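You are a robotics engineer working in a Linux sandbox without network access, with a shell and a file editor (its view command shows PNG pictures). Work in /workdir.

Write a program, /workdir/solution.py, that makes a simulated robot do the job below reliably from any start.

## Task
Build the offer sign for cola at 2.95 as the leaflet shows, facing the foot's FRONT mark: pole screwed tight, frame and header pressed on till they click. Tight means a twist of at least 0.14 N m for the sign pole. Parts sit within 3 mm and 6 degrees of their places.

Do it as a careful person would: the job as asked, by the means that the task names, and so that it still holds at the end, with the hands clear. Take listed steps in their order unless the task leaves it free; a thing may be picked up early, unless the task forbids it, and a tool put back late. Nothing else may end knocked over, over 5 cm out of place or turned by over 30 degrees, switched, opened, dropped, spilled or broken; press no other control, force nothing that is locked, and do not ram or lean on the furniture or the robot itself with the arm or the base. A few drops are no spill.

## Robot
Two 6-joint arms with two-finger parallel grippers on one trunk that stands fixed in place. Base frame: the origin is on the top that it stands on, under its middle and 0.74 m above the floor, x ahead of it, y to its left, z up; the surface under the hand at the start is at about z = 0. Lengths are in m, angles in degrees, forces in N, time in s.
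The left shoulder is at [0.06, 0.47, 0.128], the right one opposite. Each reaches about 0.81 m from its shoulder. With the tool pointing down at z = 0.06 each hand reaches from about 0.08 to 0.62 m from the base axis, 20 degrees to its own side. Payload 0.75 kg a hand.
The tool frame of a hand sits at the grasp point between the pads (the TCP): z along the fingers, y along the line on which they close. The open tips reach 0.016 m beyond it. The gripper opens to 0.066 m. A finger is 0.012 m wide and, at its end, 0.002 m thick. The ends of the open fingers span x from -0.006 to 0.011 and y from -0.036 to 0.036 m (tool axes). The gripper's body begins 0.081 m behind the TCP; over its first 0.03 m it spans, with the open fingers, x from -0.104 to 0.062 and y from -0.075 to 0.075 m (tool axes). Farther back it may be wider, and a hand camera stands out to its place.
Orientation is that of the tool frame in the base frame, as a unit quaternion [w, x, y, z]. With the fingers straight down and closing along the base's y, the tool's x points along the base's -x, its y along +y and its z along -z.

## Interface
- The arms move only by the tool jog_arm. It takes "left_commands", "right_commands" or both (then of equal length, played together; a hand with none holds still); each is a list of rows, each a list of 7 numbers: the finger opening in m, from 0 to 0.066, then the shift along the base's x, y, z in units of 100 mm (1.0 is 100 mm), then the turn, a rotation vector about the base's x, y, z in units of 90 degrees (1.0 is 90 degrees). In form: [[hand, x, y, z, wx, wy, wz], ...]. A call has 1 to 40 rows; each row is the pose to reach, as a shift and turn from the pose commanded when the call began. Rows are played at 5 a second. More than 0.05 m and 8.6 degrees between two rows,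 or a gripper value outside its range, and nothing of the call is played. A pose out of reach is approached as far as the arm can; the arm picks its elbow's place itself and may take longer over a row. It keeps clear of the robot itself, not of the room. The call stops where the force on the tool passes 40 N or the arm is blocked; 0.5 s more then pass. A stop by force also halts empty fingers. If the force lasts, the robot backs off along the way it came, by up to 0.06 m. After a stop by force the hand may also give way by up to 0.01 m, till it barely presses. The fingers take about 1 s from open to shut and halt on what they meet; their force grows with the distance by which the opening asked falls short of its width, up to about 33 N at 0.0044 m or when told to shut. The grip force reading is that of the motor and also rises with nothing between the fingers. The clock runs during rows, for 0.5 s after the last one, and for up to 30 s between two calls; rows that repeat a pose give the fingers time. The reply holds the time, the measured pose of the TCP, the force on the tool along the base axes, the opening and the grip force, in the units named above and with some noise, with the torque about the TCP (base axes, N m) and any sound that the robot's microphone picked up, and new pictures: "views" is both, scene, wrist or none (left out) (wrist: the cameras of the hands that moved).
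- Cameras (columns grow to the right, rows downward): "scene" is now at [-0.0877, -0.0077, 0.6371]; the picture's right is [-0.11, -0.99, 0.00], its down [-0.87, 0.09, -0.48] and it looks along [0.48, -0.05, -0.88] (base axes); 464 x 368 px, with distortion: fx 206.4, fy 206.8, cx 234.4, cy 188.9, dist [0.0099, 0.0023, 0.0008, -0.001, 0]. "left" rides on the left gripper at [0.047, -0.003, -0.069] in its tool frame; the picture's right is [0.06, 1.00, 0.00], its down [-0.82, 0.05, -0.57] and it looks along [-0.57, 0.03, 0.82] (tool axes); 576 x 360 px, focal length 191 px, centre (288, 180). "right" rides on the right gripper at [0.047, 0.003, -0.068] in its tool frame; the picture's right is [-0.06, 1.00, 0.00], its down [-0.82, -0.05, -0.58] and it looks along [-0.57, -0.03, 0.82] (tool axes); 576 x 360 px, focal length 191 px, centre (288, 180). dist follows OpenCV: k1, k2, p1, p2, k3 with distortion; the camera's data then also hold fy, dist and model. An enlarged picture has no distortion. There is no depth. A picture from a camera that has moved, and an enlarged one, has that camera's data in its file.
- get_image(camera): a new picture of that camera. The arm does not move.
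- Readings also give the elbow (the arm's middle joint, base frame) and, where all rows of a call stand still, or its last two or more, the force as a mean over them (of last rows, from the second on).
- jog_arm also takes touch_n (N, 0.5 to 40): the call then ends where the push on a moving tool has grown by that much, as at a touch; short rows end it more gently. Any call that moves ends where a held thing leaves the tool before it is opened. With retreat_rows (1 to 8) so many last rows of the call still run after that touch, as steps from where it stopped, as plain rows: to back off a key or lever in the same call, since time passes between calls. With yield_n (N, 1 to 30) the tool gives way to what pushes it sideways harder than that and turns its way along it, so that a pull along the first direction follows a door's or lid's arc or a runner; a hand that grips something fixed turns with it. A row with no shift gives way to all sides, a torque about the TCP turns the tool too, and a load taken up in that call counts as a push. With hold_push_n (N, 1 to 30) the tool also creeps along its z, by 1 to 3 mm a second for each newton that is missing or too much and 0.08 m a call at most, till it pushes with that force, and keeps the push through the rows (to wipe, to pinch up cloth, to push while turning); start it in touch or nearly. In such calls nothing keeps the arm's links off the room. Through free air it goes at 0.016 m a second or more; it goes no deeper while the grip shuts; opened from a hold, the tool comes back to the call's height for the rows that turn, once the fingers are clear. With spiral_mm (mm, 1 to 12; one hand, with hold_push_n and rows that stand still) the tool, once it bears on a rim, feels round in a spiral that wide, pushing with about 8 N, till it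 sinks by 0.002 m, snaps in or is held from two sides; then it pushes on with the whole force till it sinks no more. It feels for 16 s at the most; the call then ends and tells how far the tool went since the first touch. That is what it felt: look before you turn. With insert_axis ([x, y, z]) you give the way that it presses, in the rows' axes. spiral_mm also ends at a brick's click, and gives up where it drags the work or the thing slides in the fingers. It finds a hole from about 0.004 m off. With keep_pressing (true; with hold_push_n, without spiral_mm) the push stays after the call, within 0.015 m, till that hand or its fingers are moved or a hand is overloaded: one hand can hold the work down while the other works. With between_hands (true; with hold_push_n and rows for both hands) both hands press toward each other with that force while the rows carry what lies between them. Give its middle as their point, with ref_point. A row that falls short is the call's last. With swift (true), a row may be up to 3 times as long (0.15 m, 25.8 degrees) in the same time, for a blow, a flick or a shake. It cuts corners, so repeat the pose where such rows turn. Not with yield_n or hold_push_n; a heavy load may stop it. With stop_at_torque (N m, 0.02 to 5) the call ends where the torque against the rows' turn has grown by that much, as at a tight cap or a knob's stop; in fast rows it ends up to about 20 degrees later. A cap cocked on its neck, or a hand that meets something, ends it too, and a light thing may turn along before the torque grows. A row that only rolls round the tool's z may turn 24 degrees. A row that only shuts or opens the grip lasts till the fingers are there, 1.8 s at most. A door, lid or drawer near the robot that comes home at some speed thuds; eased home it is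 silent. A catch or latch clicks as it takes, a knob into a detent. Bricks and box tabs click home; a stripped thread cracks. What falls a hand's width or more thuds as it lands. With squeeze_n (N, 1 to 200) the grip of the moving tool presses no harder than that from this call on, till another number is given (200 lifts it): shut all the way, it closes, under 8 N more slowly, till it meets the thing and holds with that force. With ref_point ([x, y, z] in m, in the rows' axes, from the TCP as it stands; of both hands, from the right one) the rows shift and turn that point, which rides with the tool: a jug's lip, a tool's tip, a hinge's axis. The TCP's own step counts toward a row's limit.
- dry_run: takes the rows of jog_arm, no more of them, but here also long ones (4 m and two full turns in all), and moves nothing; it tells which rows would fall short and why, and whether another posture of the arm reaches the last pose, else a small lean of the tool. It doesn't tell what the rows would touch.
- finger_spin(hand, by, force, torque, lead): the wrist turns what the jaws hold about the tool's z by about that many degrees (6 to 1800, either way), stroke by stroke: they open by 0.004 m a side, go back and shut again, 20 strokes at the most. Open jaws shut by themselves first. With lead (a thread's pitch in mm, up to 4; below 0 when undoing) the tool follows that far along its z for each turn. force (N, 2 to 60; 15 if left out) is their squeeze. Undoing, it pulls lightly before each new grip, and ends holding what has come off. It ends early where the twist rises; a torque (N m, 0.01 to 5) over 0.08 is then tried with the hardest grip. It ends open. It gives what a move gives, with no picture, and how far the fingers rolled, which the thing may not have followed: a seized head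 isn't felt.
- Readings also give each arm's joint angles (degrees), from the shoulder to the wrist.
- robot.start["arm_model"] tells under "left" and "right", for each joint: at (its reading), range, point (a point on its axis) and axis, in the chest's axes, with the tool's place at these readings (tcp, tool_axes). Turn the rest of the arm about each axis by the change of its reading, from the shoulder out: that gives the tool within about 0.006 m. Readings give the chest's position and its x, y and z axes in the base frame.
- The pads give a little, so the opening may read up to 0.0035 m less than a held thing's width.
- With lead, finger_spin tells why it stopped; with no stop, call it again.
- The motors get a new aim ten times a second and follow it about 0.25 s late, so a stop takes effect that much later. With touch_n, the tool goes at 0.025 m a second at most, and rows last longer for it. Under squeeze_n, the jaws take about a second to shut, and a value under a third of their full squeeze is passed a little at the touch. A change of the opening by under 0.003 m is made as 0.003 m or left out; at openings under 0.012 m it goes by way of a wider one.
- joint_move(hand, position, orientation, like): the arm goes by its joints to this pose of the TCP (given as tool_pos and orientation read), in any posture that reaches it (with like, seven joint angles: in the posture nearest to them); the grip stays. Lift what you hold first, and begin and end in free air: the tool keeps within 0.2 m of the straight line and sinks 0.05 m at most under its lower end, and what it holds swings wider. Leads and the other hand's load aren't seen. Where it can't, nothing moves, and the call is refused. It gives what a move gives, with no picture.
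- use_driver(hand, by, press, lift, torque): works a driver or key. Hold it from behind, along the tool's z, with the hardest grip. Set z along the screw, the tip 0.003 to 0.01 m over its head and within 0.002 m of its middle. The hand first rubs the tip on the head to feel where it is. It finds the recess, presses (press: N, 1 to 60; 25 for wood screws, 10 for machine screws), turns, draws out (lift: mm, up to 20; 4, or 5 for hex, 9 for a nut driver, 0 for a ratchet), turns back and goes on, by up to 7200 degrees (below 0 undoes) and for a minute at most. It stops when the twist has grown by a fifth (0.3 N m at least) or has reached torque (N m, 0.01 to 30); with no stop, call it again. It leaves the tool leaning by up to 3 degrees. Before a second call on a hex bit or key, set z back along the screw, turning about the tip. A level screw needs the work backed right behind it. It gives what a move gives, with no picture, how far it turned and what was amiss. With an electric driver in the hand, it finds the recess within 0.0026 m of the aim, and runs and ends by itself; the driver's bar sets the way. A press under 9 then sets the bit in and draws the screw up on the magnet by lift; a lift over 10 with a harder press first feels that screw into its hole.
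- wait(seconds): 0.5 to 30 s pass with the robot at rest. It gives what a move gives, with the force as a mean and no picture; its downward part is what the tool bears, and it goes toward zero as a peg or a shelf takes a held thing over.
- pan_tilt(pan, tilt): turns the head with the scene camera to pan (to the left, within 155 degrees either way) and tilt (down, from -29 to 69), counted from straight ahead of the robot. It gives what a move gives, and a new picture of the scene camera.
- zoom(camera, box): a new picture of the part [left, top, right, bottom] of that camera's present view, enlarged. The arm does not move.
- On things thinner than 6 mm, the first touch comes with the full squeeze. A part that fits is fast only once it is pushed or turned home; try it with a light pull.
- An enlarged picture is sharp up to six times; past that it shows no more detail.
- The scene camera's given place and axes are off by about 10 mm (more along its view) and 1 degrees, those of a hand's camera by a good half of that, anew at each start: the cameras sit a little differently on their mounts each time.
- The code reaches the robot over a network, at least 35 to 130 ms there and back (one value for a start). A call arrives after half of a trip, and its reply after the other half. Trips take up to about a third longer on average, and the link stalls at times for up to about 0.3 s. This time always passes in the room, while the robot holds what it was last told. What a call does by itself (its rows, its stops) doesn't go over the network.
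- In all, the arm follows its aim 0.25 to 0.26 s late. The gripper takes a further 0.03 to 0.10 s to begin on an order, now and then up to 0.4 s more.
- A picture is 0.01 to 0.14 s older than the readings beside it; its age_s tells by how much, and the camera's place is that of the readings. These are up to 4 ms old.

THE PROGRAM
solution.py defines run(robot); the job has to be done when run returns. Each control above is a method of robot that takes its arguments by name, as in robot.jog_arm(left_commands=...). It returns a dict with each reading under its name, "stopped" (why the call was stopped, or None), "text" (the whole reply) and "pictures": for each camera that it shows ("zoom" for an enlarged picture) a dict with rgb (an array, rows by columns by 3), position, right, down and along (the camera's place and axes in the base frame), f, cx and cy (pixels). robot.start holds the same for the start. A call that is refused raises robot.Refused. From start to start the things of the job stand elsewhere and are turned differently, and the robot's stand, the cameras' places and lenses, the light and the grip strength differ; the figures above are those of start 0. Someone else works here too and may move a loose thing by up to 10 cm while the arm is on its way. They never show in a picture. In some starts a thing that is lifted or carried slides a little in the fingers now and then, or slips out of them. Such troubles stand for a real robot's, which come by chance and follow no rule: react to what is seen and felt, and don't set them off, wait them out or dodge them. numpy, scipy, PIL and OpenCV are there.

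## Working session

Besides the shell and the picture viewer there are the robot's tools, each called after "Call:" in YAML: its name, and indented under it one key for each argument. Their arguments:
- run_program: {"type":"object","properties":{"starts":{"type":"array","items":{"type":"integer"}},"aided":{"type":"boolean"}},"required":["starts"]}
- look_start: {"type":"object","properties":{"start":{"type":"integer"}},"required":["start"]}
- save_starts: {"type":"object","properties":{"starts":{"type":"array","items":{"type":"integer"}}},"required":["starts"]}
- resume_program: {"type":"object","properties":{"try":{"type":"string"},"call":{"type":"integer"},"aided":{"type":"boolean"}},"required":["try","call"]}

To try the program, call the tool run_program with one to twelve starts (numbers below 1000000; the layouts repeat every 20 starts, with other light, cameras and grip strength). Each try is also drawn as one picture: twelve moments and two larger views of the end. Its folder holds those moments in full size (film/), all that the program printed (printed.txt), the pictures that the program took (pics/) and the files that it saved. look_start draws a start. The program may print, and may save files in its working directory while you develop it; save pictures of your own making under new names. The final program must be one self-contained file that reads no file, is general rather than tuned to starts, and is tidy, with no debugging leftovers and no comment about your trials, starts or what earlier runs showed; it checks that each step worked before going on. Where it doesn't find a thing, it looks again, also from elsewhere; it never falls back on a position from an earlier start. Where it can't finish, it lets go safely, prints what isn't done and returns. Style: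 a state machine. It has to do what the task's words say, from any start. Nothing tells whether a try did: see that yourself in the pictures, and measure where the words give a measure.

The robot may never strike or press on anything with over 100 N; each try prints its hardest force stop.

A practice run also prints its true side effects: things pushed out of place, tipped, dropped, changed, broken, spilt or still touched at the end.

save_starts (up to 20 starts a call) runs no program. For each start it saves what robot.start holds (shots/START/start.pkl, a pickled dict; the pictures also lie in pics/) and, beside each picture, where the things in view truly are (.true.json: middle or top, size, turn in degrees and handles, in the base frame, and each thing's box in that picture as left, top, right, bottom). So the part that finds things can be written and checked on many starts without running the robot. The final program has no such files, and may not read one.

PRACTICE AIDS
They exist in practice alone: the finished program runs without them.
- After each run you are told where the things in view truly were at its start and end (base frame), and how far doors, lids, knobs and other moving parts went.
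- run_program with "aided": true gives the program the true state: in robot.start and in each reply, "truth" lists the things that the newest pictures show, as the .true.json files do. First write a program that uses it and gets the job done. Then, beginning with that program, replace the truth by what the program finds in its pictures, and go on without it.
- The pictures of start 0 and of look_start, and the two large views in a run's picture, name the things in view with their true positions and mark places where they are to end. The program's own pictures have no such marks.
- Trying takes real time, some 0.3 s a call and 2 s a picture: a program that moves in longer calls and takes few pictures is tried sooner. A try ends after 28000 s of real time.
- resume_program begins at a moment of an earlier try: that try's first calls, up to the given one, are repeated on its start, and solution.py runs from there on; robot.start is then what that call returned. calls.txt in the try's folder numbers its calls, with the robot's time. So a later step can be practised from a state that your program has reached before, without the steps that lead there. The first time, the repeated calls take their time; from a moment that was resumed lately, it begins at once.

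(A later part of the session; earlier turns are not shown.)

```bash
cd /workdir; cat runs/022*/printed.txt | cut -c1-260
```

```text
== [266.6   6.9 211.4] [ 0.   1.2 -5.7  0.1  4.3  0.9]
as is
   lead [0.2, -0.6, 1.4, -1.1, -1.4, 0.0] err [-0.1, 1.96, -0.57, 0.03, 0.71, 0.17] [  1.6   1.  -14.9] later [  1.6   0.8 -14.5]
   lead [0.3, -2.56, 1.97, -1.13, -2.11, -0.17] err [0.09, -0.24, 0.33, -0.12, -0.43, 0.27] [-0.2  0.4  0.4] later [-0.3  0.3  0.6]
   lead [0.24, -2.4, 1.74, -1.04, -1.81, -0.36] err [-0.03, -0.36, 0.07, 0.13, -0.13, -0.17] [-0.2 -0.2  3. ] later [-0.1 -0.3  2.9]
   lead [0.27, -2.14, 1.68, -1.13, -1.72, -0.25] err [-0.09, -0.27, -0.19, 0.04, 0.18, -0.18] [ 0.4 -0.8  3.5] later [ 0.5 -0.8  3.4]
   lead [0.33, -1.95, 1.82, -1.16, -1.85, -0.12] err [0.05, -0.09, 0.1, 0.04, -0.01, 0.3] [-0.6 -0.1  0.3] later [-0.5 -0.2  0.2]
   lead [0.29, -1.89, 1.75, -1.18, -1.84, -0.33] err [0.02, 0.18, -0.01, -0.06, -0.0, -0.08] [ 0.2  0.2 -1.6] later [ 0.3  0.2 -2.3]
dwell
   lead [0.2, -0.6, 1.4, -1.1, -1.4, 0.0] err [-0.15, 1.42, -0.17, 0.19, 0.25, 0.27] [  1.4   1.  -11.9] later [  1.6   0.8 -11.6]
   lead [0.35, -2.02, 1.57, -1.29, -1.65, -0.27] err [0.04, 0.32, -0.26, -0.04, 0.21, -0.02] [-0.   0.4 -1.6] later [-0.   0.3 -1.6]
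   lead [0.32, -2.25, 1.75, -1.26, -1.8, -0.26] err [0.05, 0.2, -0.13, -0.06, 0.07, 0.13] [-0.   0.4 -1.2] later [-0.   0.2 -1.7]
   lead [0.28, -2.39, 1.84, -1.22, -1.85, -0.36] err [0.09, -0.07, -0.48, -0.19, 0.48, 0.11] [-0.4 -0.5  3. ] later [-0.4 -0.6  3. ]
   lead [0.22, -2.34, 2.18, -1.09, -2.18, -0.43] err [0.03, -0.13, -0.32, -0.09, 0.16, -0.08] [0.1 0.  2.8] later [0.5 0.2 2.5]
   lead [0.2, -2.25, 2.41, -1.02, -2.29, -0.37] err [-0.11, -0.1, 0.59, 0.14, -0.57, 0.04] [ 0.7  0.1 -2. ] later [ 0.6  0.  -2.1]
== [264.6 -48.6 112.6] [ 0.  -0.4 -2.8  0.1  3.2  0.3]
as is
   lead [0.2, -0.6, 1.4, -1.1, -1.4, 0.0] err [-0.19, -0.35, 0.42, 0.04, 0.06, 0.24] [ 0.5 -2.1  1.1] later [ 0.3 -2.2  0.4]
   lead [0.39, -0.25, 0.98, -1.14, -1.46, -0.24] err [0.05, 0.1, -0.29, -0.34, 0.25, -0.19] [ 0.8 -0.1  0.5] later [ 0.9 -0.2  0. ]
   lead [0.35, -0.32, 1.18, -0.9, -1.63, -0.1] err [0.0, 0.24, -0.05, 0.21, 0.03, 0.33] [-0.6  0.4 -1.7] later [-0.1 -0.1 -2.1]
   lead [0.35, -0.49, 1.21, -1.05, -1.65, -0.33] err [0.04, -0.03, 0.23, 0.1, -0.42, -0.14] [-0.3  0.8 -1.1] later [-0.1  0.3 -1.9]
   lead [0.32, -0.47, 1.05, -1.12, -1.36, -0.23] err [0.06, -0.09, 0.23, 0.03, -0.02, -0.1] [-0.9 -0.4 -0.3] later [-0.8 -0.4 -0.8]
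   lead [0.28, -0.41, 0.89, -1.14, -1.35, -0.17] err [0.01, 0.05, -0.43, -0.1, 0.29, 0.04] [0.6 0.5 1.6] later [0.7 0.3 1.1]
dwell
   lead [0.2, -0.6, 1.4, -1.1, -1.4, 0.0] err [-0.11, -0.21, 0.13, -0.2, 0.24, 0.06] [ 0.9 -1.8  1.3] later [ 0.9 -1.9  0.9]
   lead [0.31, -0.39, 1.27, -0.9, -1.64, -0.06] err [0.1, -0.19, 0.23, 0.05, -0.16, 0.2] [-1.   0.2  0.4] later [-1.  -0.  -0.1]
   lead [0.24, -0.26, 1.11, -0.93, -1.53, -0.2] err [0.0, 0.28, -0.42, 0.15, 0.26, 0.03] [-0.1  0.9 -0.2] later [-0.   0.7 -0.7]
   lead [0.24, -0.45, 1.4, -1.04, -1.71, -0.22] err [-0.05, -0.19, 0.41, -0.01, -0.31, -0.07] [ 0.2 -0.6 -0.5] later [ 0.1 -0.7 -1. ]
   lead [0.28, -0.32, 1.12, -1.04, -1.49, -0.17] err [-0.01, -0.03, -0.01, 0.02, 0.05, -0.0] [-0.  -0.1  0.3] later [-0.  -0.2 -0.2]
   lead [0.29, -0.3, 1.12, -1.05, -1.53, -0.17] err [0.03, 0.09, -0.1, -0.07, 0.15, 0.04] [-0.  -0.1 -0.2] later [-0.1 -0.4 -0.6]
== [388.3 -74.6 141. ] [ 0.  -0.8 -2.3  0.8  2.7 -1.7]
as is
   lead [0.2, -0.6, 1.4, -1.1, -1.4, 0.0] err [0.14, -1.12, 1.26, 0.21, -1.13, -1.15] [-3.4 -0.3  2.6] later [-3.4 -0.4  2.1]
   lead [0.06, 0.52, 0.14, -1.31, -0.27, 1.15] err [-0.06, -0.1, 0.3, -0.12, -0.45, 0.06] [ 0.4 -0.1 -0.5] later [ 0.5 -0.2 -1. ]
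   lead [0.1, 0.58, -0.07, -1.23, 0.04, 1.11] err [-0.05, -0.09, 0.18, 0.0, -0.19, 0.24] [ 0.1 -0.4 -0.2] later [ 0.1 -0.6 -0.7]
   lead [0.14, 0.65, -0.2, -1.23, 0.18, 0.94] err [-0.01, 0.15, -0.15, -0.01, 0.21, -0.21] [ 0.2 -0.2 -0.6] later [ 0.2 -0.3 -1. ]
   lead [0.14, 0.54, -0.1, -1.22, 0.03, 1.09] err [-0.0, -0.0, -0.07, 0.04, -0.07, 0.05] [0.1 0.5 0.4] later [ 0.   0.3 -0.1]
   lead [0.14, 0.54, -0.05, -1.25, 0.08, 1.05] err [0.11, 0.24, -0.28, -0.06, 0.17, 0.04] [-0.2  1.1 -0.5] later [ 0.2  0.1 -1.8]
dwell
   lead [0.2, -0.6, 1.4, -1.1, -1.4, 0.0] err [0.05, -1.35, 1.58, -0.0, -1.43, -1.11] [-2.7 -1.3  3.2] later [-2.5 -1.2  1.4]
   lead [0.15, 0.75, -0.18, -1.1, 0.03, 1.11] err [0.01, 0.09, -0.01, 0.29, -0.1, 0.05] [-0.7  0.7 -1.1] later [-0.6  0.6 -1.9]
   lead [0.15, 0.68, -0.17, -1.3, 0.09, 1.08] err [0.06, -0.02, 0.02, -0.26, -0.06, 0.09] [0.2 0.2 0.5] later [ 0.2  0.1 -0.4]
   lead [0.1, 0.7, -0.19, -1.12, 0.14, 1.02] err [-0.15, 0.09, -0.1, -0.03, 0.09, 0.07] [ 1.2 -0.8 -0.2] later [ 1.2 -0.9 -0.7]
   lead [0.2, 0.64, -0.12, -1.09, 0.07, 0.97] err [0.04, 0.0, -0.02, 0.04, 0.04, -0.04] [-0.4  0.2  0. ] later [-0.8  0.1 -0.5]
   lead [0.18, 0.64, -0.1, -1.13, 0.05, 1.0] err [0.06, 0.1, -0.05, 0.14, 0.05, -0.15] [-0.7  0.5 -0.8] later [-0.5  0.5 -1.4]
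    #78 jog_arm t=165.8 stopped=None | right hand out of reach, approached as far as the arm can: row 10 (row 10: the arm is stretched; short by 0.004 m and 0.0 degrees)
t: 165.8
left_tool_pos: [0.3388, 0.4665, 0.2614]
left_orientation: [0.004, -0.002, 1.0, -0.019]
left_force: [-0.1, -0.2, -0.3]
left_torque: [0.0, 0.0, 0.01]
left_width: 0.0659
left_finger_force: 0.1
left_joint angles: [-0.9, -15.3, 0.0, 100.0, 2.2, 94.8, -0.5]
left_elbow: [0.038, 0.47, 0.4329]
right_tool_pos: [0.4985, -0.2009, 0.2455]
right_orientation: [0.003, 0.01, 1.0, -0.008]
right_force: [-3.9, -1.6, -1.0]
right_torque: [0.07, -0.08, 0.0]
right_width: 0.0659
right_finger_force: 0.0
right_joint angles: [31.9, 44.3, 0.0, 17.0, -1.1, 118.9, 32.4]
right_elbow: [0.274, -0.3369, 0.301]
right hand out of reach, approached as far as the arm can: row 10 (row 10: the arm is stretched; short by 0.004 m and 0.0 degrees)
right joints allow a turn about the tool's z of: [140.0, -200.0]
chest position: [-0.0, 0.0001, 0.128]
chest axes: [[1.0, 0.0, 0.0], [0.0, 1.0, 0.0], [0.0, 0.0, 1.0]]
head pan, 
dict_keys(['stopped', 'text', 't', 'left_tool_pos', 'left_orientation', 'left_force', 'left_torque', 'left_width', 'left_finger_force', 'left_joint angles', 'left_elbow', 'right_tool_pos', 'right_orientation', 'right_force', 'right_torque', 'right_width', 'rig
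lag [-284.9    0.3   -1.3    0.3    0.2   -0.1]
hold moved [ 0.1  0.   0.5 -0.  -0.1  0. ]
joint_move moved [  1.4   0.6 -11.   -0.8   1.2  -0. ] 167.7
lag [ 3.5  0.3 -7.9 -1.3  1.  -0.3]
```

```bash
cd /workdir && wc -l src/* dev/* && cat src/a_geom.py src/b_shapes.py
```

```text
      95 src/a_geom.py
     184 src/b_shapes.py
     148 src/c_vision.py
      43 src/d_arm.py
     100 src/e_world.py
     107 src/f_space.py
     224 src/g_cell.py
     171 src/h_survey.py
     197 src/i_plan.py
     253 src/j_job.py
      49 dev/base.py
     111 dev/dbg.py
      15 dev/e1.py
      44 dev/e2.py
      40 dev/e3.py
      29 dev/e4.py
      15 dev/e5.py
      13 dev/e6.py
     238 dev/err_005_start0.pkl
     213 dev/err_005_start11.pkl
     237 dev/err_005_start3.pkl
      14 dev/fits.py
      27 dev/found_0.pkl
      31 dev/found_1.pkl
      28 dev/found_10.pkl
      46 dev/found_11.pkl
      42 dev/found_12.pkl
      43 dev/found_13.pkl
      40 dev/found_14.pkl
      34 dev/found_15.pkl
      37 dev/found_16.pkl
      28 dev/found_17.pkl
      24 dev/found_18.pkl
      28 dev/found_19.pkl
      33 dev/found_2.pkl
      27 dev/found_3.pkl
      39 dev/found_4.pkl
      49 dev/found_5.pkl
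      34 dev/found_6.pkl
      35 dev/found_7.pkl
      56 dev/found_8.pkl
      39 dev/found_9.pkl
      29 dev/g1.py
      19 dev/g10.py
      13 dev/g11.py
      21 dev/g2.py
      24 dev/g3.py
      51 dev/g4.py
      31 dev/g5.py
      16 dev/g6.py
      20 dev/g7.py
      28 dev/g8.py
      50 dev/g9.py
      49 dev/geo.py
      20 dev/k1.py
      12 dev/k2.py
      14 dev/kin0.py
      25 dev/lib.py
      11 dev/mk.py
      15 dev/mont.py
       6 dev/off.py
      24 dev/p1.py
      16 dev/p2.py
      22 dev/p3.py
      19 dev/p4.py
      23 dev/p5.py
      13 dev/p6.py
      22 dev/p7.py
      15 dev/p8.py
      19 dev/p9.py
      22 dev/q1.py
      15 dev/s1.py
       0 dev/src_v1
      18 dev/sv.py
      18 dev/t_plan.py
      14 dev/t_pole.py
      38 dev/t_survey.py
   48579 dev/tmp_rect.pkl
     153 dev/vis0.py
      60 dev/vis1.py
   52804 totalwc: dev/src_v1: Is a directory
```

```bash
cd /workdir && cat src/c_vision.py
```

```text
# ---------------------------------------------------------------- fitting models to pictures

def read_camera(picture):
    U, _, Vt = np.linalg.svd(np.array([picture["right"], picture["down"], picture["along"]], float).T)
    return pose(picture["position"], U @ Vt)


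class View:
    """A picture without distortion, with its camera's pose and the things that block its sight."""

    def __init__(self, picture, T, blockers=()):
        self.rgb, self.T, self.blockers = picture["rgb"], T, blockers
        self.f, self.centre = picture["f"], np.array([picture["cx"], picture["cy"]]) - 0.5
        self.image = cv2.GaussianBlur(self.rgb.astype(np.float32), (0, 0), 0.7)
        self.mask = np.zeros(self.rgb.shape[:2], np.uint8)
        self.mask[4:-4, 4:-4] = 1

    def project(self, points):
        Q = (points - self.T[:3, 3]) @ self.T[:3, :3]
        return Q[..., :2] / np.maximum(Q[..., 2:], 1e-3) * self.f + self.centre, Q[..., 2]

    def shows(self, uv):
        height, width = self.mask.shape
        return self.mask[np.clip(uv[..., 1], 0, height - 1).astype(int), np.clip(uv[..., 0], 0, width - 1).astype(int)] > 0

    def ground(self, uv, height):
        """Where the rays through these pixels meet a level plane."""
        rays = np.c_[(uv - self.centre) / self.f, np.ones(len(uv))] @ self.T[:3, :3].T
        return self.T[:3, 3] + rays * (height - self.T[2, 3]) / np.minimum(rays[:, 2:], -0.05)

    def likeness(self, design, poses):
        """How well (-1 to 1) the picture shows a print, for each of many poses of its part."""
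        uv, depth = self.project(apply(np.array(poses), design.points))
        green = cv2.GaussianBlur(self.image[..., 1], (0, 0), 0.3 * design.cell * self.f / max(np.median(depth), 0.05))
        values = cv2.remap(green, uv.astype(np.float32), None, cv2.INTER_LINEAR, borderMode=cv2.BORDER_REPLICATE)
        values -= values.mean(1, keepdims=True)
        return values @ design.pattern / np.sqrt((values ** 2).sum(1) + 16 * len(design.pattern))

    def cover(self, points):
        """Leaves out the part of the picture that these points enclose."""
        hull = cv2.convexHull(np.clip(self.project(points)[0], -1e4, 1e4).astype(np.int32))
        cv2.fillConvexPoly(self.mask, hull, 0)

    def outline(self, shape, T, step):
        """The shape's visible edge points: place, pixel, depth, outward normal, foreshortening, kind."""
        eye = self.T[:3, 3]
        points, along, out, kind = shape.edges(apply(inv(T), eye), step)
        uv, depth = self.project(apply(T, points))
        tangent, outward = (self.project(apply(T, points + d * 1e-4))[0] - uv for d in (along, out))
        length = np.linalg.norm(tangent, axis=1) * np.maximum(depth, 1e-3) / (1e-4 * self.f)
        normal = unit(tangent[:, ::-1] * [-1, 1])
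        normal *= np.sign((normal * outward).sum(1))[:, None]
        seen = (depth > 0.02) & (length > 0.1) & self.shows(uv)
        for other, U in self.blockers:
            U = inv(U)
            seen[seen] = other.first_hit(apply(U, eye), apply(U @ T, points[seen])) > 0.995
        return [a[seen] for a in (points, uv, depth, normal, np.minimum(length, 1), kind)]


def measure(view, shape, T, reach, step):
    """For each model edge point, how far off the nearest strong edge of the picture lies.

    Rows: the derivative by the pose (6), the distance and the search width in pixels,
    pixels per metre, the edge's strength (0 to 1) and its kind.
    """
    points, uv, depth, normal, length, kind = view.outline(shape, T, step)
    if not len(points):
        return np.zeros((0, 11))
    width = np.maximum(reach * view.f / depth, 1.5)
    half = int(min(2 * width.max() + 3, 60))
    s, profile = np.arange(-half, half + 1), 0
    for aside in (-1.5, 0, 1.5):
        grid = (uv[:, None] + s[:, None] * normal[:, None] + aside * normal[:, None, ::-1] * [-1, 1]).astype(np.float32)
        profile = profile + cv2.remap(view.image, grid, None, cv2.INTER_LINEAR, borderMode=cv2.BORDER_REPLICATE) / 3
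    slope = np.gradient(profile, axis=1)
    edge = np.linalg.norm(slope, axis=2) / np.sqrt(3)
    if shape.tint is not None:
        edge[kind == OUTLINE] = np.maximum(-slope[kind == OUTLINE] @ shape.tint, 0)
    edge[kind == MARK] = np.maximum(-slope[kind == MARK].mean(2), 0)
    peak = edge[:, 1:-1] * (edge[:, 1:-1] >= edge[:, :-2]) * (edge[:, 1:-1] > edge[:, 2:])
    row, best = np.arange(len(peak)), (peak * np.exp(-0.5 * (s[1:-1] / width[:, None]) ** 2)).argmax(1)
    a, b, c = (edge[row, best + i] for i in range(3))
    distance = s[best + 1] + np.clip(0.5 * (a - c) / np.minimum(a - 2 * b + c, -1e-6), -0.5, 0.5)
    strength = peak[row, best] ** 2 / (peak[row, best] ** 2 + 16) * length
    gradient = np.c_[normal, -(normal * (uv - view.centre)).sum(1) / view.f] * (view.f / depth[:, None]) @ view.T[:3, :3].T
    lever = np.cross(points @ T[:3, :3].T, gradient)
    return np.c_[gradient, lever, distance, width, view.f / depth, strength, kind]


class Fit:
    """A shape's pose fitted to pictures under a prior, with its information and its quality."""

    def __init__(self, views, shape, T, expected, prior, reaches, step):
        self.T, self.quality, self.information = T, 0.0, np.zeros((6, 6))
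        for reach in reaches:
            rows = np.vstack([measure(view, shape, self.T, reach, step) for view in views])
            J, (distance, width, scale, strength, kind) = rows[:, :6], rows[:, 6:].T
            if (kind >= OUTLINE).sum() < 6:
                self.quality = 0.0
                return
            weight = strength * np.where(kind >= OUTLINE, 1, 0.3) / (1 + (0.3 * width) ** 2 + (0.2 * MM * scale) ** 2)
            pull, x = prior @ offset(self.T, expected), np.zeros(6)
            for softness in (1.2, 1.2, 0.6, 0.6, 0.6, 0.6, 0.6):
                w = weight / (1 + ((distance - J @ x) / (softness * width)) ** 2) ** 2
                self.information = J.T @ (J * w[:, None])
                x = np.linalg.solve(self.information + prior, J.T @ (w * distance) - pull)
            self.T = moved(self.T, x)
            match = strength / (1 + ((distance - J @ x) / (0.6 * width)) ** 4)
            self.quality = match[kind >= OUTLINE].mean()


def guesses(view, shape, T, covariance, step, count=3000, keep=6):
    """Of many poses drawn round T, those whose outline lies best on the picture's edges."""
    points, uv, _, normal, _, kind = view.outline(shape, T, step)
    points, uv, normal, kind = (a[kind >= OUTLINE] for a in (points, uv, normal, kind))
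    if len(points) < 6:
        return [T]
    steps = np.random.default_rng(0).multivariate_normal(np.zeros(6), covariance, count)
    pixels = view.project(np.einsum("kij,nj->kni", rot(steps[:, 3:]), points @ T[:3, :3].T)
                          + (T[:3, 3] + steps[:, :3])[:, None])[0]
    u, v = (np.clip(pixels[..., i], 0, view.mask.shape[1 - i] - 1).astype(int) for i in (0, 1))
    blur = int(np.clip(np.median(np.linalg.norm(pixels - uv, axis=2)) / 8, 1, 6))
    sector = np.round(np.arctan2(normal[:, 1], normal[:, 0]) / (30 * DEG))
    score = np.zeros(u.shape, np.float32)
    for k in np.unique(kind):
        tint = shape.tint if k == OUTLINE else -np.array(DARK)
        gy, gx = np.gradient(view.image @ np.float32(DARK if tint is None else tint))
        size = np.hypot(gx, gy) + 1e-6
        for i in np.unique(sector[kind == k]):
            cosine = -(gx * np.cos(i * 30 * DEG) + gy * np.sin(i * 30 * DEG)) / size
            response = np.float32(((np.abs(cosine) if tint is None else cosine) > 0.92) * size ** 2 / (size ** 2 + 25))
            response = cv2.GaussianBlur(cv2.dilate(response, np.ones((blur, blur))), (0, 0), blur)
            chosen = (sector == i) & (kind == k)
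            score[:, chosen] = response[v[:, chosen], u[:, chosen]]
    total = np.where(view.mask[v, u] > 0, score, 0.15).mean(1)
    return [T] + [moved(T, steps[i]) for i in np.argsort(-total)[:keep]]


def locate(views, shape, expected, covariance):
    """Finds a shape near its expected pose; the first view shows the most of it."""
    step = 2 * MM if len(shape.hull) and np.ptp(shape.corners, axis=0).max() > 0.1 else MM
    prior = np.linalg.inv(covariance)
    rough = [Fit(views[:1], shape, T, expected, prior, np.array([4, 3, 2, 1]) * MM, 2 * step)
             for T in guesses(views[0], shape, expected, covariance, 2 * step)]
    best = max(rough, key=lambda fit: fit.quality - 0.004 * offset(fit.T, expected) @ prior @ offset(fit.T, expected))
    return Fit(views, shape, best.T, expected, prior, np.array([1.5, 1, 0.7, 0.5, 0.3]) * MM, step)
```

```bash
cd /workdir && cat src/a_geom.py src/b_shapes.py
```

```text
import functools
import itertools
from collections import namedtuple

import cv2
import numpy as np
from scipy.spatial.transform import Rotation

MM = 0.001
DEG = np.pi / 180
HANDS = ("left", "right")
OTHER = {"left": "right", "right": "left"}
DOWN = np.diag([-1.0, 1.0, -1.0])


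# ---------------------------------------------------------------- geometry

def unit(v):
    v = np.asarray(v, float)
    return v / np.maximum(np.linalg.norm(v, axis=-1, keepdims=True), 1e-12)


def rot(v):
    return Rotation.from_rotvec(v).as_matrix()


def rotvec(R):
    return Rotation.from_matrix(R).as_rotvec()


def turn(axis, angle):
    """Rotation matrices about one coordinate axis; angle in radians, one or many."""
    c, s = np.cos(angle), np.sin(angle)
    i, j = (axis + 1) % 3, (axis + 2) % 3
    R = np.zeros(np.shape(angle) + (3, 3))
    R[..., axis, axis] = 1
    R[..., i, i], R[..., j, j], R[..., j, i], R[..., i, j] = c, c, s, -s
    return R


def rx(degrees):
    return turn(0, degrees * DEG)


def ry(degrees):
    return turn(1, degrees * DEG)


def rz(degrees):
    return turn(2, degrees * DEG)


def pose(p=(0, 0, 0), R=np.eye(3)):
    T = np.eye(4)
    T[:3, :3], T[:3, 3] = R, p
    return T


def at(x=0, y=0, z=0, R=np.eye(3)):
    """A pose given in millimetres."""
    return pose(np.array([x, y, z]) * MM, R)


def inv(T):
    return pose(-T[:3, :3].T @ T[:3, 3], T[:3, :3].T)


def apply(T, points):
    """Points carried by one pose, or by each of many."""
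    return np.asarray(points) @ np.swapaxes(T[..., :3, :3], -1, -2) + (T[:3, 3] if T.ndim == 2 else T[:, None, :3, 3])


def offset(T, origin):
    """Shift and rotation vector, in the parent's axes, that take origin to T."""
    return np.r_[T[:3, 3] - origin[:3, 3], rotvec(T[:3, :3] @ origin[:3, :3].T)]


def moved(T, step):
    return pose(T[:3, 3] + step[:3], rot(step[3:]) @ T[:3, :3])


def between(A, B, shift=0.01, angle=3 * DEG):
    """Poses on the straight way from A (left out) to B."""
    step = offset(B, A)
    n = int(max(1, np.ceil(np.linalg.norm(step[:3]) / shift), np.ceil(np.linalg.norm(step[3:]) / angle)))
    return [moved(A, step * (i + 1) / n) for i in range(n)]


def yaw_of(T):
    return np.arctan2(T[1, 0], T[0, 0]) / DEG


def spread(x, y, z, wx, wy, wz):
    """Standard deviations of a pose, given in millimetres and degrees."""
    return np.array([x * MM, y * MM, z * MM, wx * DEG, wy * DEG, wz * DEG])


# ---------------------------------------------------------------- models of the parts

CREASE, STEP, OUTLINE, MARK = range(4)
DARK = (-1 / 3, -1 / 3, -1 / 3)


class Shape:
    """A solid of boxes (x0 x1 y0 y1 z0 z1 rounding) and upright cylinders (r z0 z1), in mm.

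    Wires are further edges (from, to, outward, kind). The tint is the colour direction in
    which the part differs from its background. The hull is what collisions are tested on.
    """

    def __init__(self, boxes=(), cylinders=(), wires=(), tint=None, hull=None, prints=()):
        boxes = np.array(boxes, float).reshape(-1, 7) * MM
        self.lo, self.hi, self.rounding = boxes[:, 0:6:2], boxes[:, 1:6:2], boxes[:, 6]
        self.cylinders = np.array(cylinders, float).reshape(-1, 3) * MM
        self.wires, self.tint, self.prints, self.samples = wires, tint, prints, {}
        posts = [(-r, r, -r, r, z0, z1) for r, z0, z1 in self.cylinders]
        hull = [*boxes[:, :6], *posts] if hull is None else np.array(hull) * MM
        self.hull = np.reshape(hull, (-1, 3, 2))
        self.corners = np.array([c for box in self.hull for c in itertools.product(*box)])

    def first_hit(self, eye, points):
        """Where the rays from the eye (0) through the points (1) first meet the solid."""
        rays = points - eye
        rays = np.where(np.abs(rays) < 1e-9, 1e-9, rays)
        spans = []
        for lo, hi, r in zip(self.lo, self.hi, self.rounding):
            a, b = (lo + 0.3 * r - eye) / rays, (hi - 0.3 * r - eye) / rays
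            spans.append((np.minimum(a, b).max(1), np.maximum(a, b).min(1)))
        for r, z0, z1 in self.cylinders + np.array([-0.1, 0.1, -0.1]) * MM:
            square, along = (rays[:, :2] ** 2).sum(1), rays[:, :2] @ eye[:2]
            root = np.sqrt(np.maximum(along ** 2 - square * (eye[:2] @ eye[:2] - r * r), 0))
            a, b = (z0 - eye[2]) / rays[:, 2], (z1 - eye[2]) / rays[:, 2]
            spans.append((np.maximum((-along - root) / square, np.minimum(a, b)),
                          np.minimum((-along + root) / square, np.maximum(a, b))))
        hit = np.full(len(points), np.inf)
        for enter, leave in spans:
            hit = np.where((enter < leave) & (enter > 0), np.minimum(hit, enter), hit)
        return hit

    def ridges(self, step):
        """Points on the edges where two faces meet: place, direction, both normals, rounding."""
        if step not in self.samples:
            rows, axes = [np.zeros((0, 13))], np.eye(3)
            for lo, hi, r in zip(self.lo, self.hi, self.rounding):
                for a, si, sj in itertools.product(range(3), (-1, 1), (-1, 1)):
                    n1, n2, length = si * axes[(a + 1) % 3], sj * axes[(a + 2) % 3], hi[a] - lo[a] - 2 * r
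                    middle = (lo + hi) / 2 + (n1 + n2) * ((hi - lo) / 2 - r)
                    rows.append([[*(middle + axes[a] * length * (f - 0.5)), *axes[a], *n1, *n2, r]
                                 for f in fractions(length / step)])
            for r, z0, z1 in self.cylinders:
                angles = 2 * np.pi * fractions(max(12, 2 * np.pi * r / step))
                rows.append([[r * c, r * s, z, -s, c, 0, c, s, 0, 0, 0, up, 0]
                             for c, s in zip(np.cos(angles), np.sin(angles)) for z, up in ((z0, -1), (z1, 1))])
            self.samples[step] = np.split(np.vstack(rows), [3, 6, 9, 12], axis=1)
        return self.samples[step]

    def edges(self, eye, step):
        """The edge points that the eye sees: place, direction, outward direction and kind."""
        points, along, n1, n2, r = self.ridges(step)
        sight = unit(eye - points)
        faces = ((sight * n1).sum(1) > 0).astype(int) + ((sight * n2).sum(1) > 0)
        out = unit(np.cross(along, sight))
        out *= np.sign((out * (n1 + n2)).sum(1))[:, None]
        points = points + r * np.where(faces[:, None] == 2, unit(n1 + n2), out)
        found = [[a[faces > 0] for a in (points, along, out, np.where(faces == 2, CREASE, STEP))]]
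        lines = [(np.array(a) * MM, np.array(b) * MM, o, kind) for a, b, o, kind in self.wires]
        for (r, z0, z1), side in itertools.product(self.cylinders, (-1, 1)):
            if np.hypot(*eye[:2]) > r:
                o = turn(2, np.arctan2(eye[1], eye[0]) + side * np.arccos(r / np.hypot(*eye[:2])))[:, 0]
                lines.append((o * r + [0, 0, z0], o * r + [0, 0, z1], o, STEP))
        for a, b, o, kind in lines:
            f = fractions(max(2, np.linalg.norm(b - a) / step))[:, None]
            found.append([a + f * (b - a), unit(b - a) + 0 * f, unit(o) + 0 * f, np.full(len(f), kind)])
        points, along, out, kind = (np.concatenate(a) for a in zip(*found))
        seen = self.first_hit(eye, points) > 1 - 0.8 * MM / np.linalg.norm(points - eye, axis=1)
        points, along, out, kind = (a[seen] for a in (points, along, out, kind))
        free = np.isinf(self.first_hit(eye, points + out * 0.8 * MM))
        return points, along, out, np.where((kind == STEP) & free, OUTLINE, kind)


class Print:
    """A pattern, from light (.) to dark (#), on a face whose pose has x to the right and z up."""

    def __init__(self, T, width, height, rows):
        ink = np.array([[".-+#".index(c) for c in row] for row in rows.split()], float)
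        x, z = np.meshgrid((fractions(ink.shape[1]) - 0.5) * width, (0.5 - fractions(len(ink))) * height)
        self.points, self.normal = apply(T, np.stack([x, 0 * x, z], -1).reshape(-1, 3) * MM), -T[:3, 1]
        self.cell, self.pattern = min(width / ink.shape[1], height / len(ink)) * MM, unit(ink.mean() - ink.ravel())


def fractions(count):
    count = max(1, round(count))
    return (np.arange(count) + 0.5) / count


def label(x, y0, y1, z):
    """The four edges of a bright label on a dark top."""
    return [((-x, y0, z), (x, y0, z), (0, -1, 0), MARK), ((-x, y1, z), (x, y1, z), (0, 1, 0), MARK),
            ((-x, y0, z), (-x, y1, z), (-1, 0, 0), MARK), ((x, y0, z), (x, y1, z), (1, 0, 0), MARK)]


def fingers(width):
    """The outline of both fingertips as the hand's own camera sees it, in the tool frame."""
    wires = []
    for side in (-1, 1):
        for a, b, out in (((7, 0, 16), (-1.4, 0, 16), (0, -1, 0.5)),
                          ((7.8 + 0.6, 2.7, 13), (7.8 + 4.3, 11.1, -6), (1, 1, 1)),
                          ((-2.2 - 1.4, 0.35, 12), (-2.2 - 12.4, 3.4, -19), (-1, -1, 0))):
            a, b = ((np.array(p) + [0, width / MM / 2, 0]) * [1, side, 1] for p in (a, b))
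            wires.append((a, b, np.array(out) * [1, side, 1], OUTLINE))
    return Shape(wires=wires, tint=DARK)


OFFER = """
..............................................................
.+#+#+-###+-##++-###+-#--###--#-.....+###-+##+-###-+##+-####-.
.+#----#-+#-#+..+#-+#+#--#+#--#+....-#+-#-+#-.-#+..+#..-#++#-.
..+#+.-####-###-+#-..-#-+#-#+-#+....-#+-#-+##+-###-+##+-####..
.-+-#+-#+-.-#+..+#-+#+#-+#+#+-#+....-#+-#-+#..-#+..+#-.-#++#-.
.+#+#++#-..-##+-+#+##+#++#+##-#+--..-#++#-+#..-#+..+#+--#++#-.
..-+-.---...-+--.-+---+---.---+++-...-++-.--...+-..-++------..
"""
DIGITS = """
...---.. ........ ..----.. .------. ........
..####+. ..+##+-. .-#+++-. .+#####. ..+##+..
.+#..+#. .+#--#+. .+#..... .....#+. .-#--++.
.....+#. ..-..+#. .+#-+-.. ....+#.. .+#..+#.
....+#-. ...-+#-. .+####+. ....#-.. .+#-.+#-
...+#-.. ...+##-. .--..+#. ...+#... .-##+##-
..+#-... .....+#- ..-..+#- ..-#+... ..----#-
.+#+---. -##-.+#- .##--##- ..-#---- --+-.+#.
-+#####- -+####+- --####-- --+#---- --####--
-------- ---+++-- -------- -------- ---++---
"""
STEPS = """
.----------.................
.-----------................
--...---....--+....--+...-+.
.....---...----...----...-+-
..............-......-+-....
..........-...-###++.-#-....
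.-++--....+...-+####.-++++-.
.#####+...-........-.--++++.
....--.-+++++-...-..........
........-----..++++-..++++-.
.................--....---..
-------+-...--.......------.
.-.....-...-..-++---........
...---..++---.+##+++-.......
.+++++-.----+.+##+++-.++++-.
.++++++.-+---.-++###--++++-.
.---+++.-++++....-...-####+.
..---.....-....##+#+..----..
.-++++-.-++++..---+-........
--.---.....--..............-
"""

# Parts have x along their length, their front toward -y, and their origin under their middle.
WEBS = ((-102, -93.9), (-26.7, -21.7), (11.5, 22.5), (55.7, 60.7), (93.9, 102))
POSTS = ((-101.5, -94.5, -2, 2, 62, 85), (94.5, 101.5, -2, 2, 62, 85))
SHAPES = {
    "leaflet": Shape(hull=[(-210, 210, 11.2 * i, 193, 0, 22.1 * (i + 1)) for i in range(12)],
                     prints=[Print(at(R=rx(-27)) @ at(z=150), 420, 300, STEPS)]),
    "foot": Shape([(-80, 80, -50, 50, 2, 14, 2.8)], [(16.6, 14, 18), (3.75, 18, 30.5)], label(30.35, -44.5, -28.05, 14.3), DARK,
                  prints=[Print(at(0, -33, 14.3, rx(-90)), 60, 24, "### ... ...")]),
    "holder": Shape([(-85, 85, -75, 75, 0, 22, 0)], tint=(0.7, 0.1, -0.8)),
    "frame": Shape([(-102, 102, -12, 12, 0, 18, 0), (-102, 102, 2.5, 6, 18, 62, 0.8), *[(*p, 0.8) for p in POSTS],
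                    *[(a, b, -2.4, 2.5, 18, 62, 0.8) for a, b in WEBS],
                    *[(max(a - 2.7, -102), min(b + 2.7, 102), -5.6, -2.4, 18, 62, 0.8) for a, b in WEBS]],
                   tint=(1, -0.5, -0.5), hull=[(-102, 102, -12, 12, 0, 18), (-102, 102, -6, 6, 18, 62), *POSTS],
                   prints=[Print(at(17, -5.6, 33.5), 21, 21, "### #.# ###")]),
    "header": Shape([(-106, 106, -8, 8, 0, 38, 0)], tint=(0.5, 0.5, -1),
                    prints=[Print(at(0, -8, 24), 124, 28, OFFER), Print(at(R=rx(90)), 180, 15, "...... ###### ......")]),
    "pole": Shape(cylinders=[(14.5, 0, 18), (11, 18, 62), (3.6, 62, 74)]),
    "cola": Shape([(-33, 33, -2, 2, 0, 66, 0)]),
    "tea": Shape([(-33, 33, -2, 2, 0, 66, 0)]),
    **{name: Shape([(-16, 16, -2, 2, 0, 66, 0)], prints=[Print(at(0, -2, 27), 24, 30, " ".join(DIGITS.split()[i::5]))])
       for i, name in enumerate(("two", "three", "five", "seven", "nine"))},
}
```

```bash
cd /workdir && cat src/d_arm.py src/e_world.py src/f_space.py
```

```text
# ---------------------------------------------------------------- the arms

SHOULDER = {"left": np.array([0.06, 0.47, 0.128]), "right": np.array([0.06, -0.47, 0.128])}
UPPER_ARM, FOREARM, HAND_LENGTH = np.array([0.06, 0, 0.3]), 0.3, 0.2
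JOINT_RANGE = np.array([[-172, -100, 6, -172, 8, -172], [172, 68, 172, 172, 123, 172]]) * DEG


def links(hand, q):
    """Elbow, wrist and tool pose at joint angles q (one set or many)."""
    q = np.asarray(q)
    R = turn(2, q[..., 0]) @ turn(1, q[..., 1])
    elbow = SHOULDER[hand] + R @ UPPER_ARM
    R = R @ turn(1, q[..., 2])
    wrist = elbow + FOREARM * R[..., 2]
    T = np.zeros(q.shape[:-1] + (4, 4))
    T[..., :3, :3] = R @ turn(2, q[..., 3]) @ turn(1, q[..., 4]) @ turn(2, q[..., 5])
    T[..., :3, 3], T[..., 3, 3] = wrist + HAND_LENGTH * T[..., :3, 2], 1
    return elbow, wrist, T


def tool_at(hand, q):
    return links(hand, q)[2]


def joints_for(hand, T):
    """Joint angles for tool poses (one or many); a pose out of reach gives a stretched arm."""
    T = np.asarray(T)
    w = T[..., :3, 3] - HAND_LENGTH * T[..., :3, 2] - SHOULDER[hand]
    upper, bend = np.linalg.norm(UPPER_ARM), np.arctan2(UPPER_ARM[0], UPPER_ARM[2])
    d, lean = np.linalg.norm(w, axis=-1), np.arctan2(np.hypot(w[..., 0], w[..., 1]), w[..., 2])
    first = lean - np.arccos(np.clip((upper ** 2 + d * d - FOREARM ** 2) / (2 * upper * d), -1, 1))
    second = lean + np.arccos(np.clip((FOREARM ** 2 + d * d - upper ** 2) / (2 * FOREARM * d), -1, 1))
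    swing = np.arctan2(w[..., 1], w[..., 0])
    M = np.swapaxes(turn(2, swing) @ turn(1, second), -1, -2) @ T[..., :3, :3]
    return np.stack([swing, first - bend, second - first + bend, np.arctan2(M[..., 1, 2], M[..., 0, 2]),
                     np.arccos(np.clip(M[..., 2, 2], -1, 1)), np.arctan2(M[..., 2, 1], -M[..., 2, 0])], axis=-1)


def ease(q):
    """How far, in degrees, the joints stay inside their ranges and short of a stretched arm."""
    return np.minimum(np.minimum(q - JOINT_RANGE[0], JOINT_RANGE[1] - q).min(-1), q[..., 2] - 26 * DEG) / DEG


# ---------------------------------------------------------------- what the robot knows

class Thing:
    def __init__(self, shape, parent, reference, index):
        self.shape, self.parent, self.reference, self.index = shape, parent, reference, index


class World:
    """A Kalman filter over the joints' zero errors, the cameras' mounts and the poses of the things.

    A thing's pose counts from its parent: the base (None), a hand or another thing.
    """

    def __init__(self):
        self.x, self.P, self.things, self.slots, self.joints = np.zeros(0), np.zeros((0, 0)), {}, {}, {}
        self.zero = {hand: self.grow(np.array([0.8, 0.8, 0.8, 2.5, 2.5, 3]) * DEG) for hand in HANDS}
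        self.mount = {hand: self.grow(spread(5, 5, 5, 0.6, 0.6, 0.6)) for hand in HANDS}
        self.mount["scene"] = self.grow(spread(8, 8, 12, 1, 1, 1))

    def grow(self, sigma):
        self.x, self.P = np.r_[self.x, np.zeros(6)], np.pad(self.P, (0, 6))
        index = np.arange(len(self.x) - 6, len(self.x))
        self.P[index, index] = sigma ** 2
        return index

    def put(self, name, shape, parent, T, sigma):
        """Sets a thing down at T in its parent's frame, forgetting where it was."""
        if name not in self.slots:
            self.slots[name] = self.grow(sigma)
        index = self.slots[name]
        self.x[index], self.P[index], self.P[:, index] = 0, 0, 0
        self.P[index, index] = sigma ** 2
        self.things[name] = Thing(shape, parent, T, index)

    def doubt(self, name, sigma):
        index = self.things[name].index
        self.P[index, index] += sigma ** 2

    def loosen(self, hand, angle):
        """The joints' errors change with the posture; angle is how far the arm moves."""
        self.P[self.zero[hand], self.zero[hand]] += (np.array([0.15, 0.2, 0.2, 0.5, 0.5, 0.3]) * DEG) ** 2 * min(angle, 1)

    def relative(self, name, x=None):
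        thing = self.things[name]
        return moved(thing.reference, (self.x if x is None else x)[thing.index])

    def place(self, name, x=None):
        """The true pose of a thing or of a hand's tool in the base frame."""
        x = self.x if x is None else x
        if name is None:
            return np.eye(4)
        if name in HANDS:
            return tool_at(name, self.joints[name] + x[self.zero[name]])
        return self.place(self.things[name].parent, x) @ self.relative(name, x)

    def lineage(self, name):
        """The name and all that it rides on."""
        if name is None:
            return []
        return [name] + ([] if name in HANDS else self.lineage(self.things[name].parent))

    def riders(self, name):
        """All that rides on a thing or a hand."""
        direct = [other for other, thing in self.things.items() if thing.parent == name]
        return direct + [rider for other in direct for rider in self.riders(other)]

    def camera(self, camera, nominal, x=None):
        """A camera's true pose, from its nominal one in the tool frame (scene: in the base frame)."""
        error = moved(np.eye(4), (self.x if x is None else x)[self.mount[camera]])
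        return self.place(camera if camera in HANDS else None, x) @ nominal @ error

    def expect(self, name, camera, nominal):
        """How the pose in which a camera sees a thing varies with the filter's state."""
        expected, eye = self.place(name), self.camera(camera, nominal)
        blocks = [self.zero[n] if n in HANDS else self.things[n].index for n in self.lineage(name)]
        J = np.zeros((6, len(self.x)))
        for i in np.unique(np.r_[(*blocks, self.mount[camera], self.zero.get(camera, []))]).astype(int):
            x = self.x + 1e-6 * (np.arange(len(self.x)) == i)
            J[:, i] = offset(eye @ inv(self.camera(camera, nominal, x)) @ self.place(name, x), expected) / 1e-6
        if camera in self.lineage(name):
            slack = spread(0.1, 0.1, 0.1, 0.1, 0.1, 0.1)
        else:
            slack = spread(1, 1, 1, 0.4, 0.4, 0.4)
        return J, J @ self.P @ J.T + np.diag(slack ** 2)

    def learn(self, name, J, covariance, fit):
        prior = np.linalg.inv(covariance)
        gain = self.P @ J.T @ prior
        self.x = self.x + gain @ offset(fit.T, self.place(name))
        self.P = self.P - gain @ (covariance - np.linalg.inv(prior + fit.information)) @ gain.T
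        self.P = (self.P + self.P.T) / 2

    def hand_to(self, name, parent, sigma):
        """Makes a thing ride on another parent from where it is."""
        self.put(name, self.things[name].shape, parent, inv(self.place(parent)) @ self.place(name), sigma)

    def carried(self, hand):
        return [name for name in self.riders(hand) if name in SHAPES]


# ---------------------------------------------------------------- clearance and paths

PALM = np.array([(-30, 24, -76, 76, -104, -75), (20, 63, -14, 14, -92, -62),
                 (-118, -30, -33, 33, -145, -95), (-40, 28, -35, 35, -220, -100)]).reshape(-1, 3, 2) * MM
FINGER = np.array([(-5, 9.4, 0, 4.5, 8, 16), (-8, 11, 0, 8, 0, 8), (-11.4, 13, 0, 12.5, -10, 0),
                   (-16, 16, 0, 18, -22, -10), (-24, 24, 0, 24, -36, -22), (-32, 32, 0, 30, -75, -36)]).reshape(-1, 3, 2) * MM
FIXTURES = [(T, np.reshape(boxes, (-1, 3, 2)) * MM) for T, boxes in (
    (at(), [(-50, 62, -55, 55, 0, 20)]), (at(10, R=ry(-18)), [(-40, 32, -32, 32, 0, 400), (-40, 32, -32, 32, 400, 650)]),
    (at(), [(-250, 20, -90, 90, 560, 750)]),
    *((at(60, side * 470), [(-100, 102, -102, 102, 0, 10), (-185, 75, -72, 72, 0, 130)]) for side in (1, -1)))]
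FINGER_SHADOWS = [np.array([(x, y, z) for z, xs, ys in levels for x in xs for y in ys]) * MM for levels in (
    ((16.5, (-3, 8.6), (-0.7, 2.4)), (-42, (-24, 20), (4.5, 28))), ((-36, (0, 21), (4.5, 34)), (-52, (0, 32), (5.5, 34))))]
LINK_RADIUS = 0.04


def skin(boxes, spacing):
    """Points on the surfaces of boxes."""
    points = []
    for box in boxes:
        grid = np.array(list(itertools.product(*(np.linspace(a, b, int((b - a) / spacing) + 2) for a, b in box))))
        points.append(grid[np.isclose(grid[..., None], box).any((1, 2))])
    return np.vstack(points)


PALM_SKIN = skin(PALM, 0.02)
FINGER_SKIN = np.vstack([skin(FINGER[:3], 0.007), skin(FINGER[3:], 0.014)])


def finger_points(width, points=FINGER_SKIN):
    return np.vstack([(points + [0, width / 2, 0]) * [1, side, 1] for side in (-1, 1)])


def hand_points(width):
    return np.vstack([finger_points(width), PALM_SKIN])


def hand_boxes(width):
    finger = FINGER + np.array([0, width / 2, 0])[:, None]
    return np.vstack([PALM, finger, np.sort(finger * np.array([1, -1, 1])[:, None], axis=2)])


def arm_boxes(hand, q, width):
    """An arm as obstacles: pairs of a pose and the boxes in it."""
    elbow, wrist, T = links(hand, q)
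    solids = [(T, hand_boxes(width))]
    for a, b in ((SHOULDER[hand], elbow), (elbow, wrist)):
        z = unit(b - a)
        y = np.array([-np.sin(q[0]), np.cos(q[0]), 0])
        box = np.array([[(0, 0), (0, 0), (0, np.linalg.norm(b - a))]]) + [-LINK_RADIUS, LINK_RADIUS]
        solids.append((pose(a, np.c_[np.cross(y, z), y, z]), box))
    return solids


def gap(points, solids, far=0.06):
    """The least distance from each set of points to any of the solids, up to far."""
    least = np.full(points.shape[:-1], far)
    for T, boxes in solids:
        local = (points - T[:3, 3]) @ T[:3, :3]
        near = ((local > boxes[..., 0].min(0) - far) & (local < boxes[..., 1].max(0) + far)).all(-1)
        if near.any():
            beyond = np.maximum(boxes[..., 0] - local[near][:, None], local[near][:, None] - boxes[..., 1])
            distance = np.linalg.norm(np.maximum(beyond, 0), axis=2) + np.minimum(beyond.max(2), 0)
            least[near] = np.minimum(least[near], distance.min(1))
    return least.min(-1)


class Space:
    """The room that one arm, with given points on its tool, has among given solids."""

    def __init__(self, hand, points, solids):
        self.hand, self.points, self.solids = hand, points, solids

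    def clearance(self, q, table=0.0):
        """For each set of joint angles, the least distance to a solid or to the table at this height."""
        q = np.reshape(q, (-1, 6))
        elbow, wrist, T = links(self.hand, q)
        points = apply(T, self.points)
        forearm = elbow[:, None] + np.linspace(0, 1, 8)[:, None] * (wrist - elbow)[:, None]
        return np.min([gap(points, self.solids), points[..., 2].min(1) - table,
                       gap(forearm, self.solids, 0.1) - LINK_RADIUS], axis=0)

    def sweep(self, a, b):
        """Joint angles from a to b, so dense that no point of the hand jumps over 15 mm."""
        count = int(np.abs(b - a) @ [0.6, 0.6, 0.5, 0.25, 0.25, 0.15] / 0.015) + 2
        return np.linspace(a, b, count)

    def path(self, start, goal, margin=0.025):
        """Joint angles through which the arm passes freely from start to goal, or None."""
        tools, room = tool_at(self.hand, np.array([start, goal])), self.clearance([start, goal])

        @functools.cache
        def free(a, b):
            q = self.sweep(np.array(a), np.array(b))
            away = np.linalg.norm(tool_at(self.hand, q)[:, None, :3, 3] - tools[:, :3, 3], axis=2)
            need = np.minimum(np.minimum(room - MM, np.maximum(room - 0.01, 0.004)) + 0.1 * away, margin).min(1)
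            return all((self.clearance(q[i::4]) >= need[i::4]).all() for i in range(min(4, len(q))))

        ups, downs = ([q for q in (joints_for(self.hand, at(z=z) @ T) for z in (25, 50, 100, 180)) if ease(q) > -5] for T in tools)
        vias = (start + goal) / 2 + np.random.default_rng(0).normal(0, 0.35, (150, 6))
        vias = vias[(ease(vias) > 10) & (np.abs(tool_at(self.hand, vias)[:, 2, 3] - 0.27) < 0.1)]
        routes = [np.array([start, *up, *via, *down, goal]) for up in [[], *zip(ups)] for down in [[], *zip(downs)] for via in [[], *zip(vias)]]
        for route in sorted(routes, key=lambda route: np.linalg.norm(np.diff(route, axis=0), axis=1).sum()):
            if all(free(tuple(a), tuple(b)) for a, b in zip(route, route[1:])):
                return route
        return None
```

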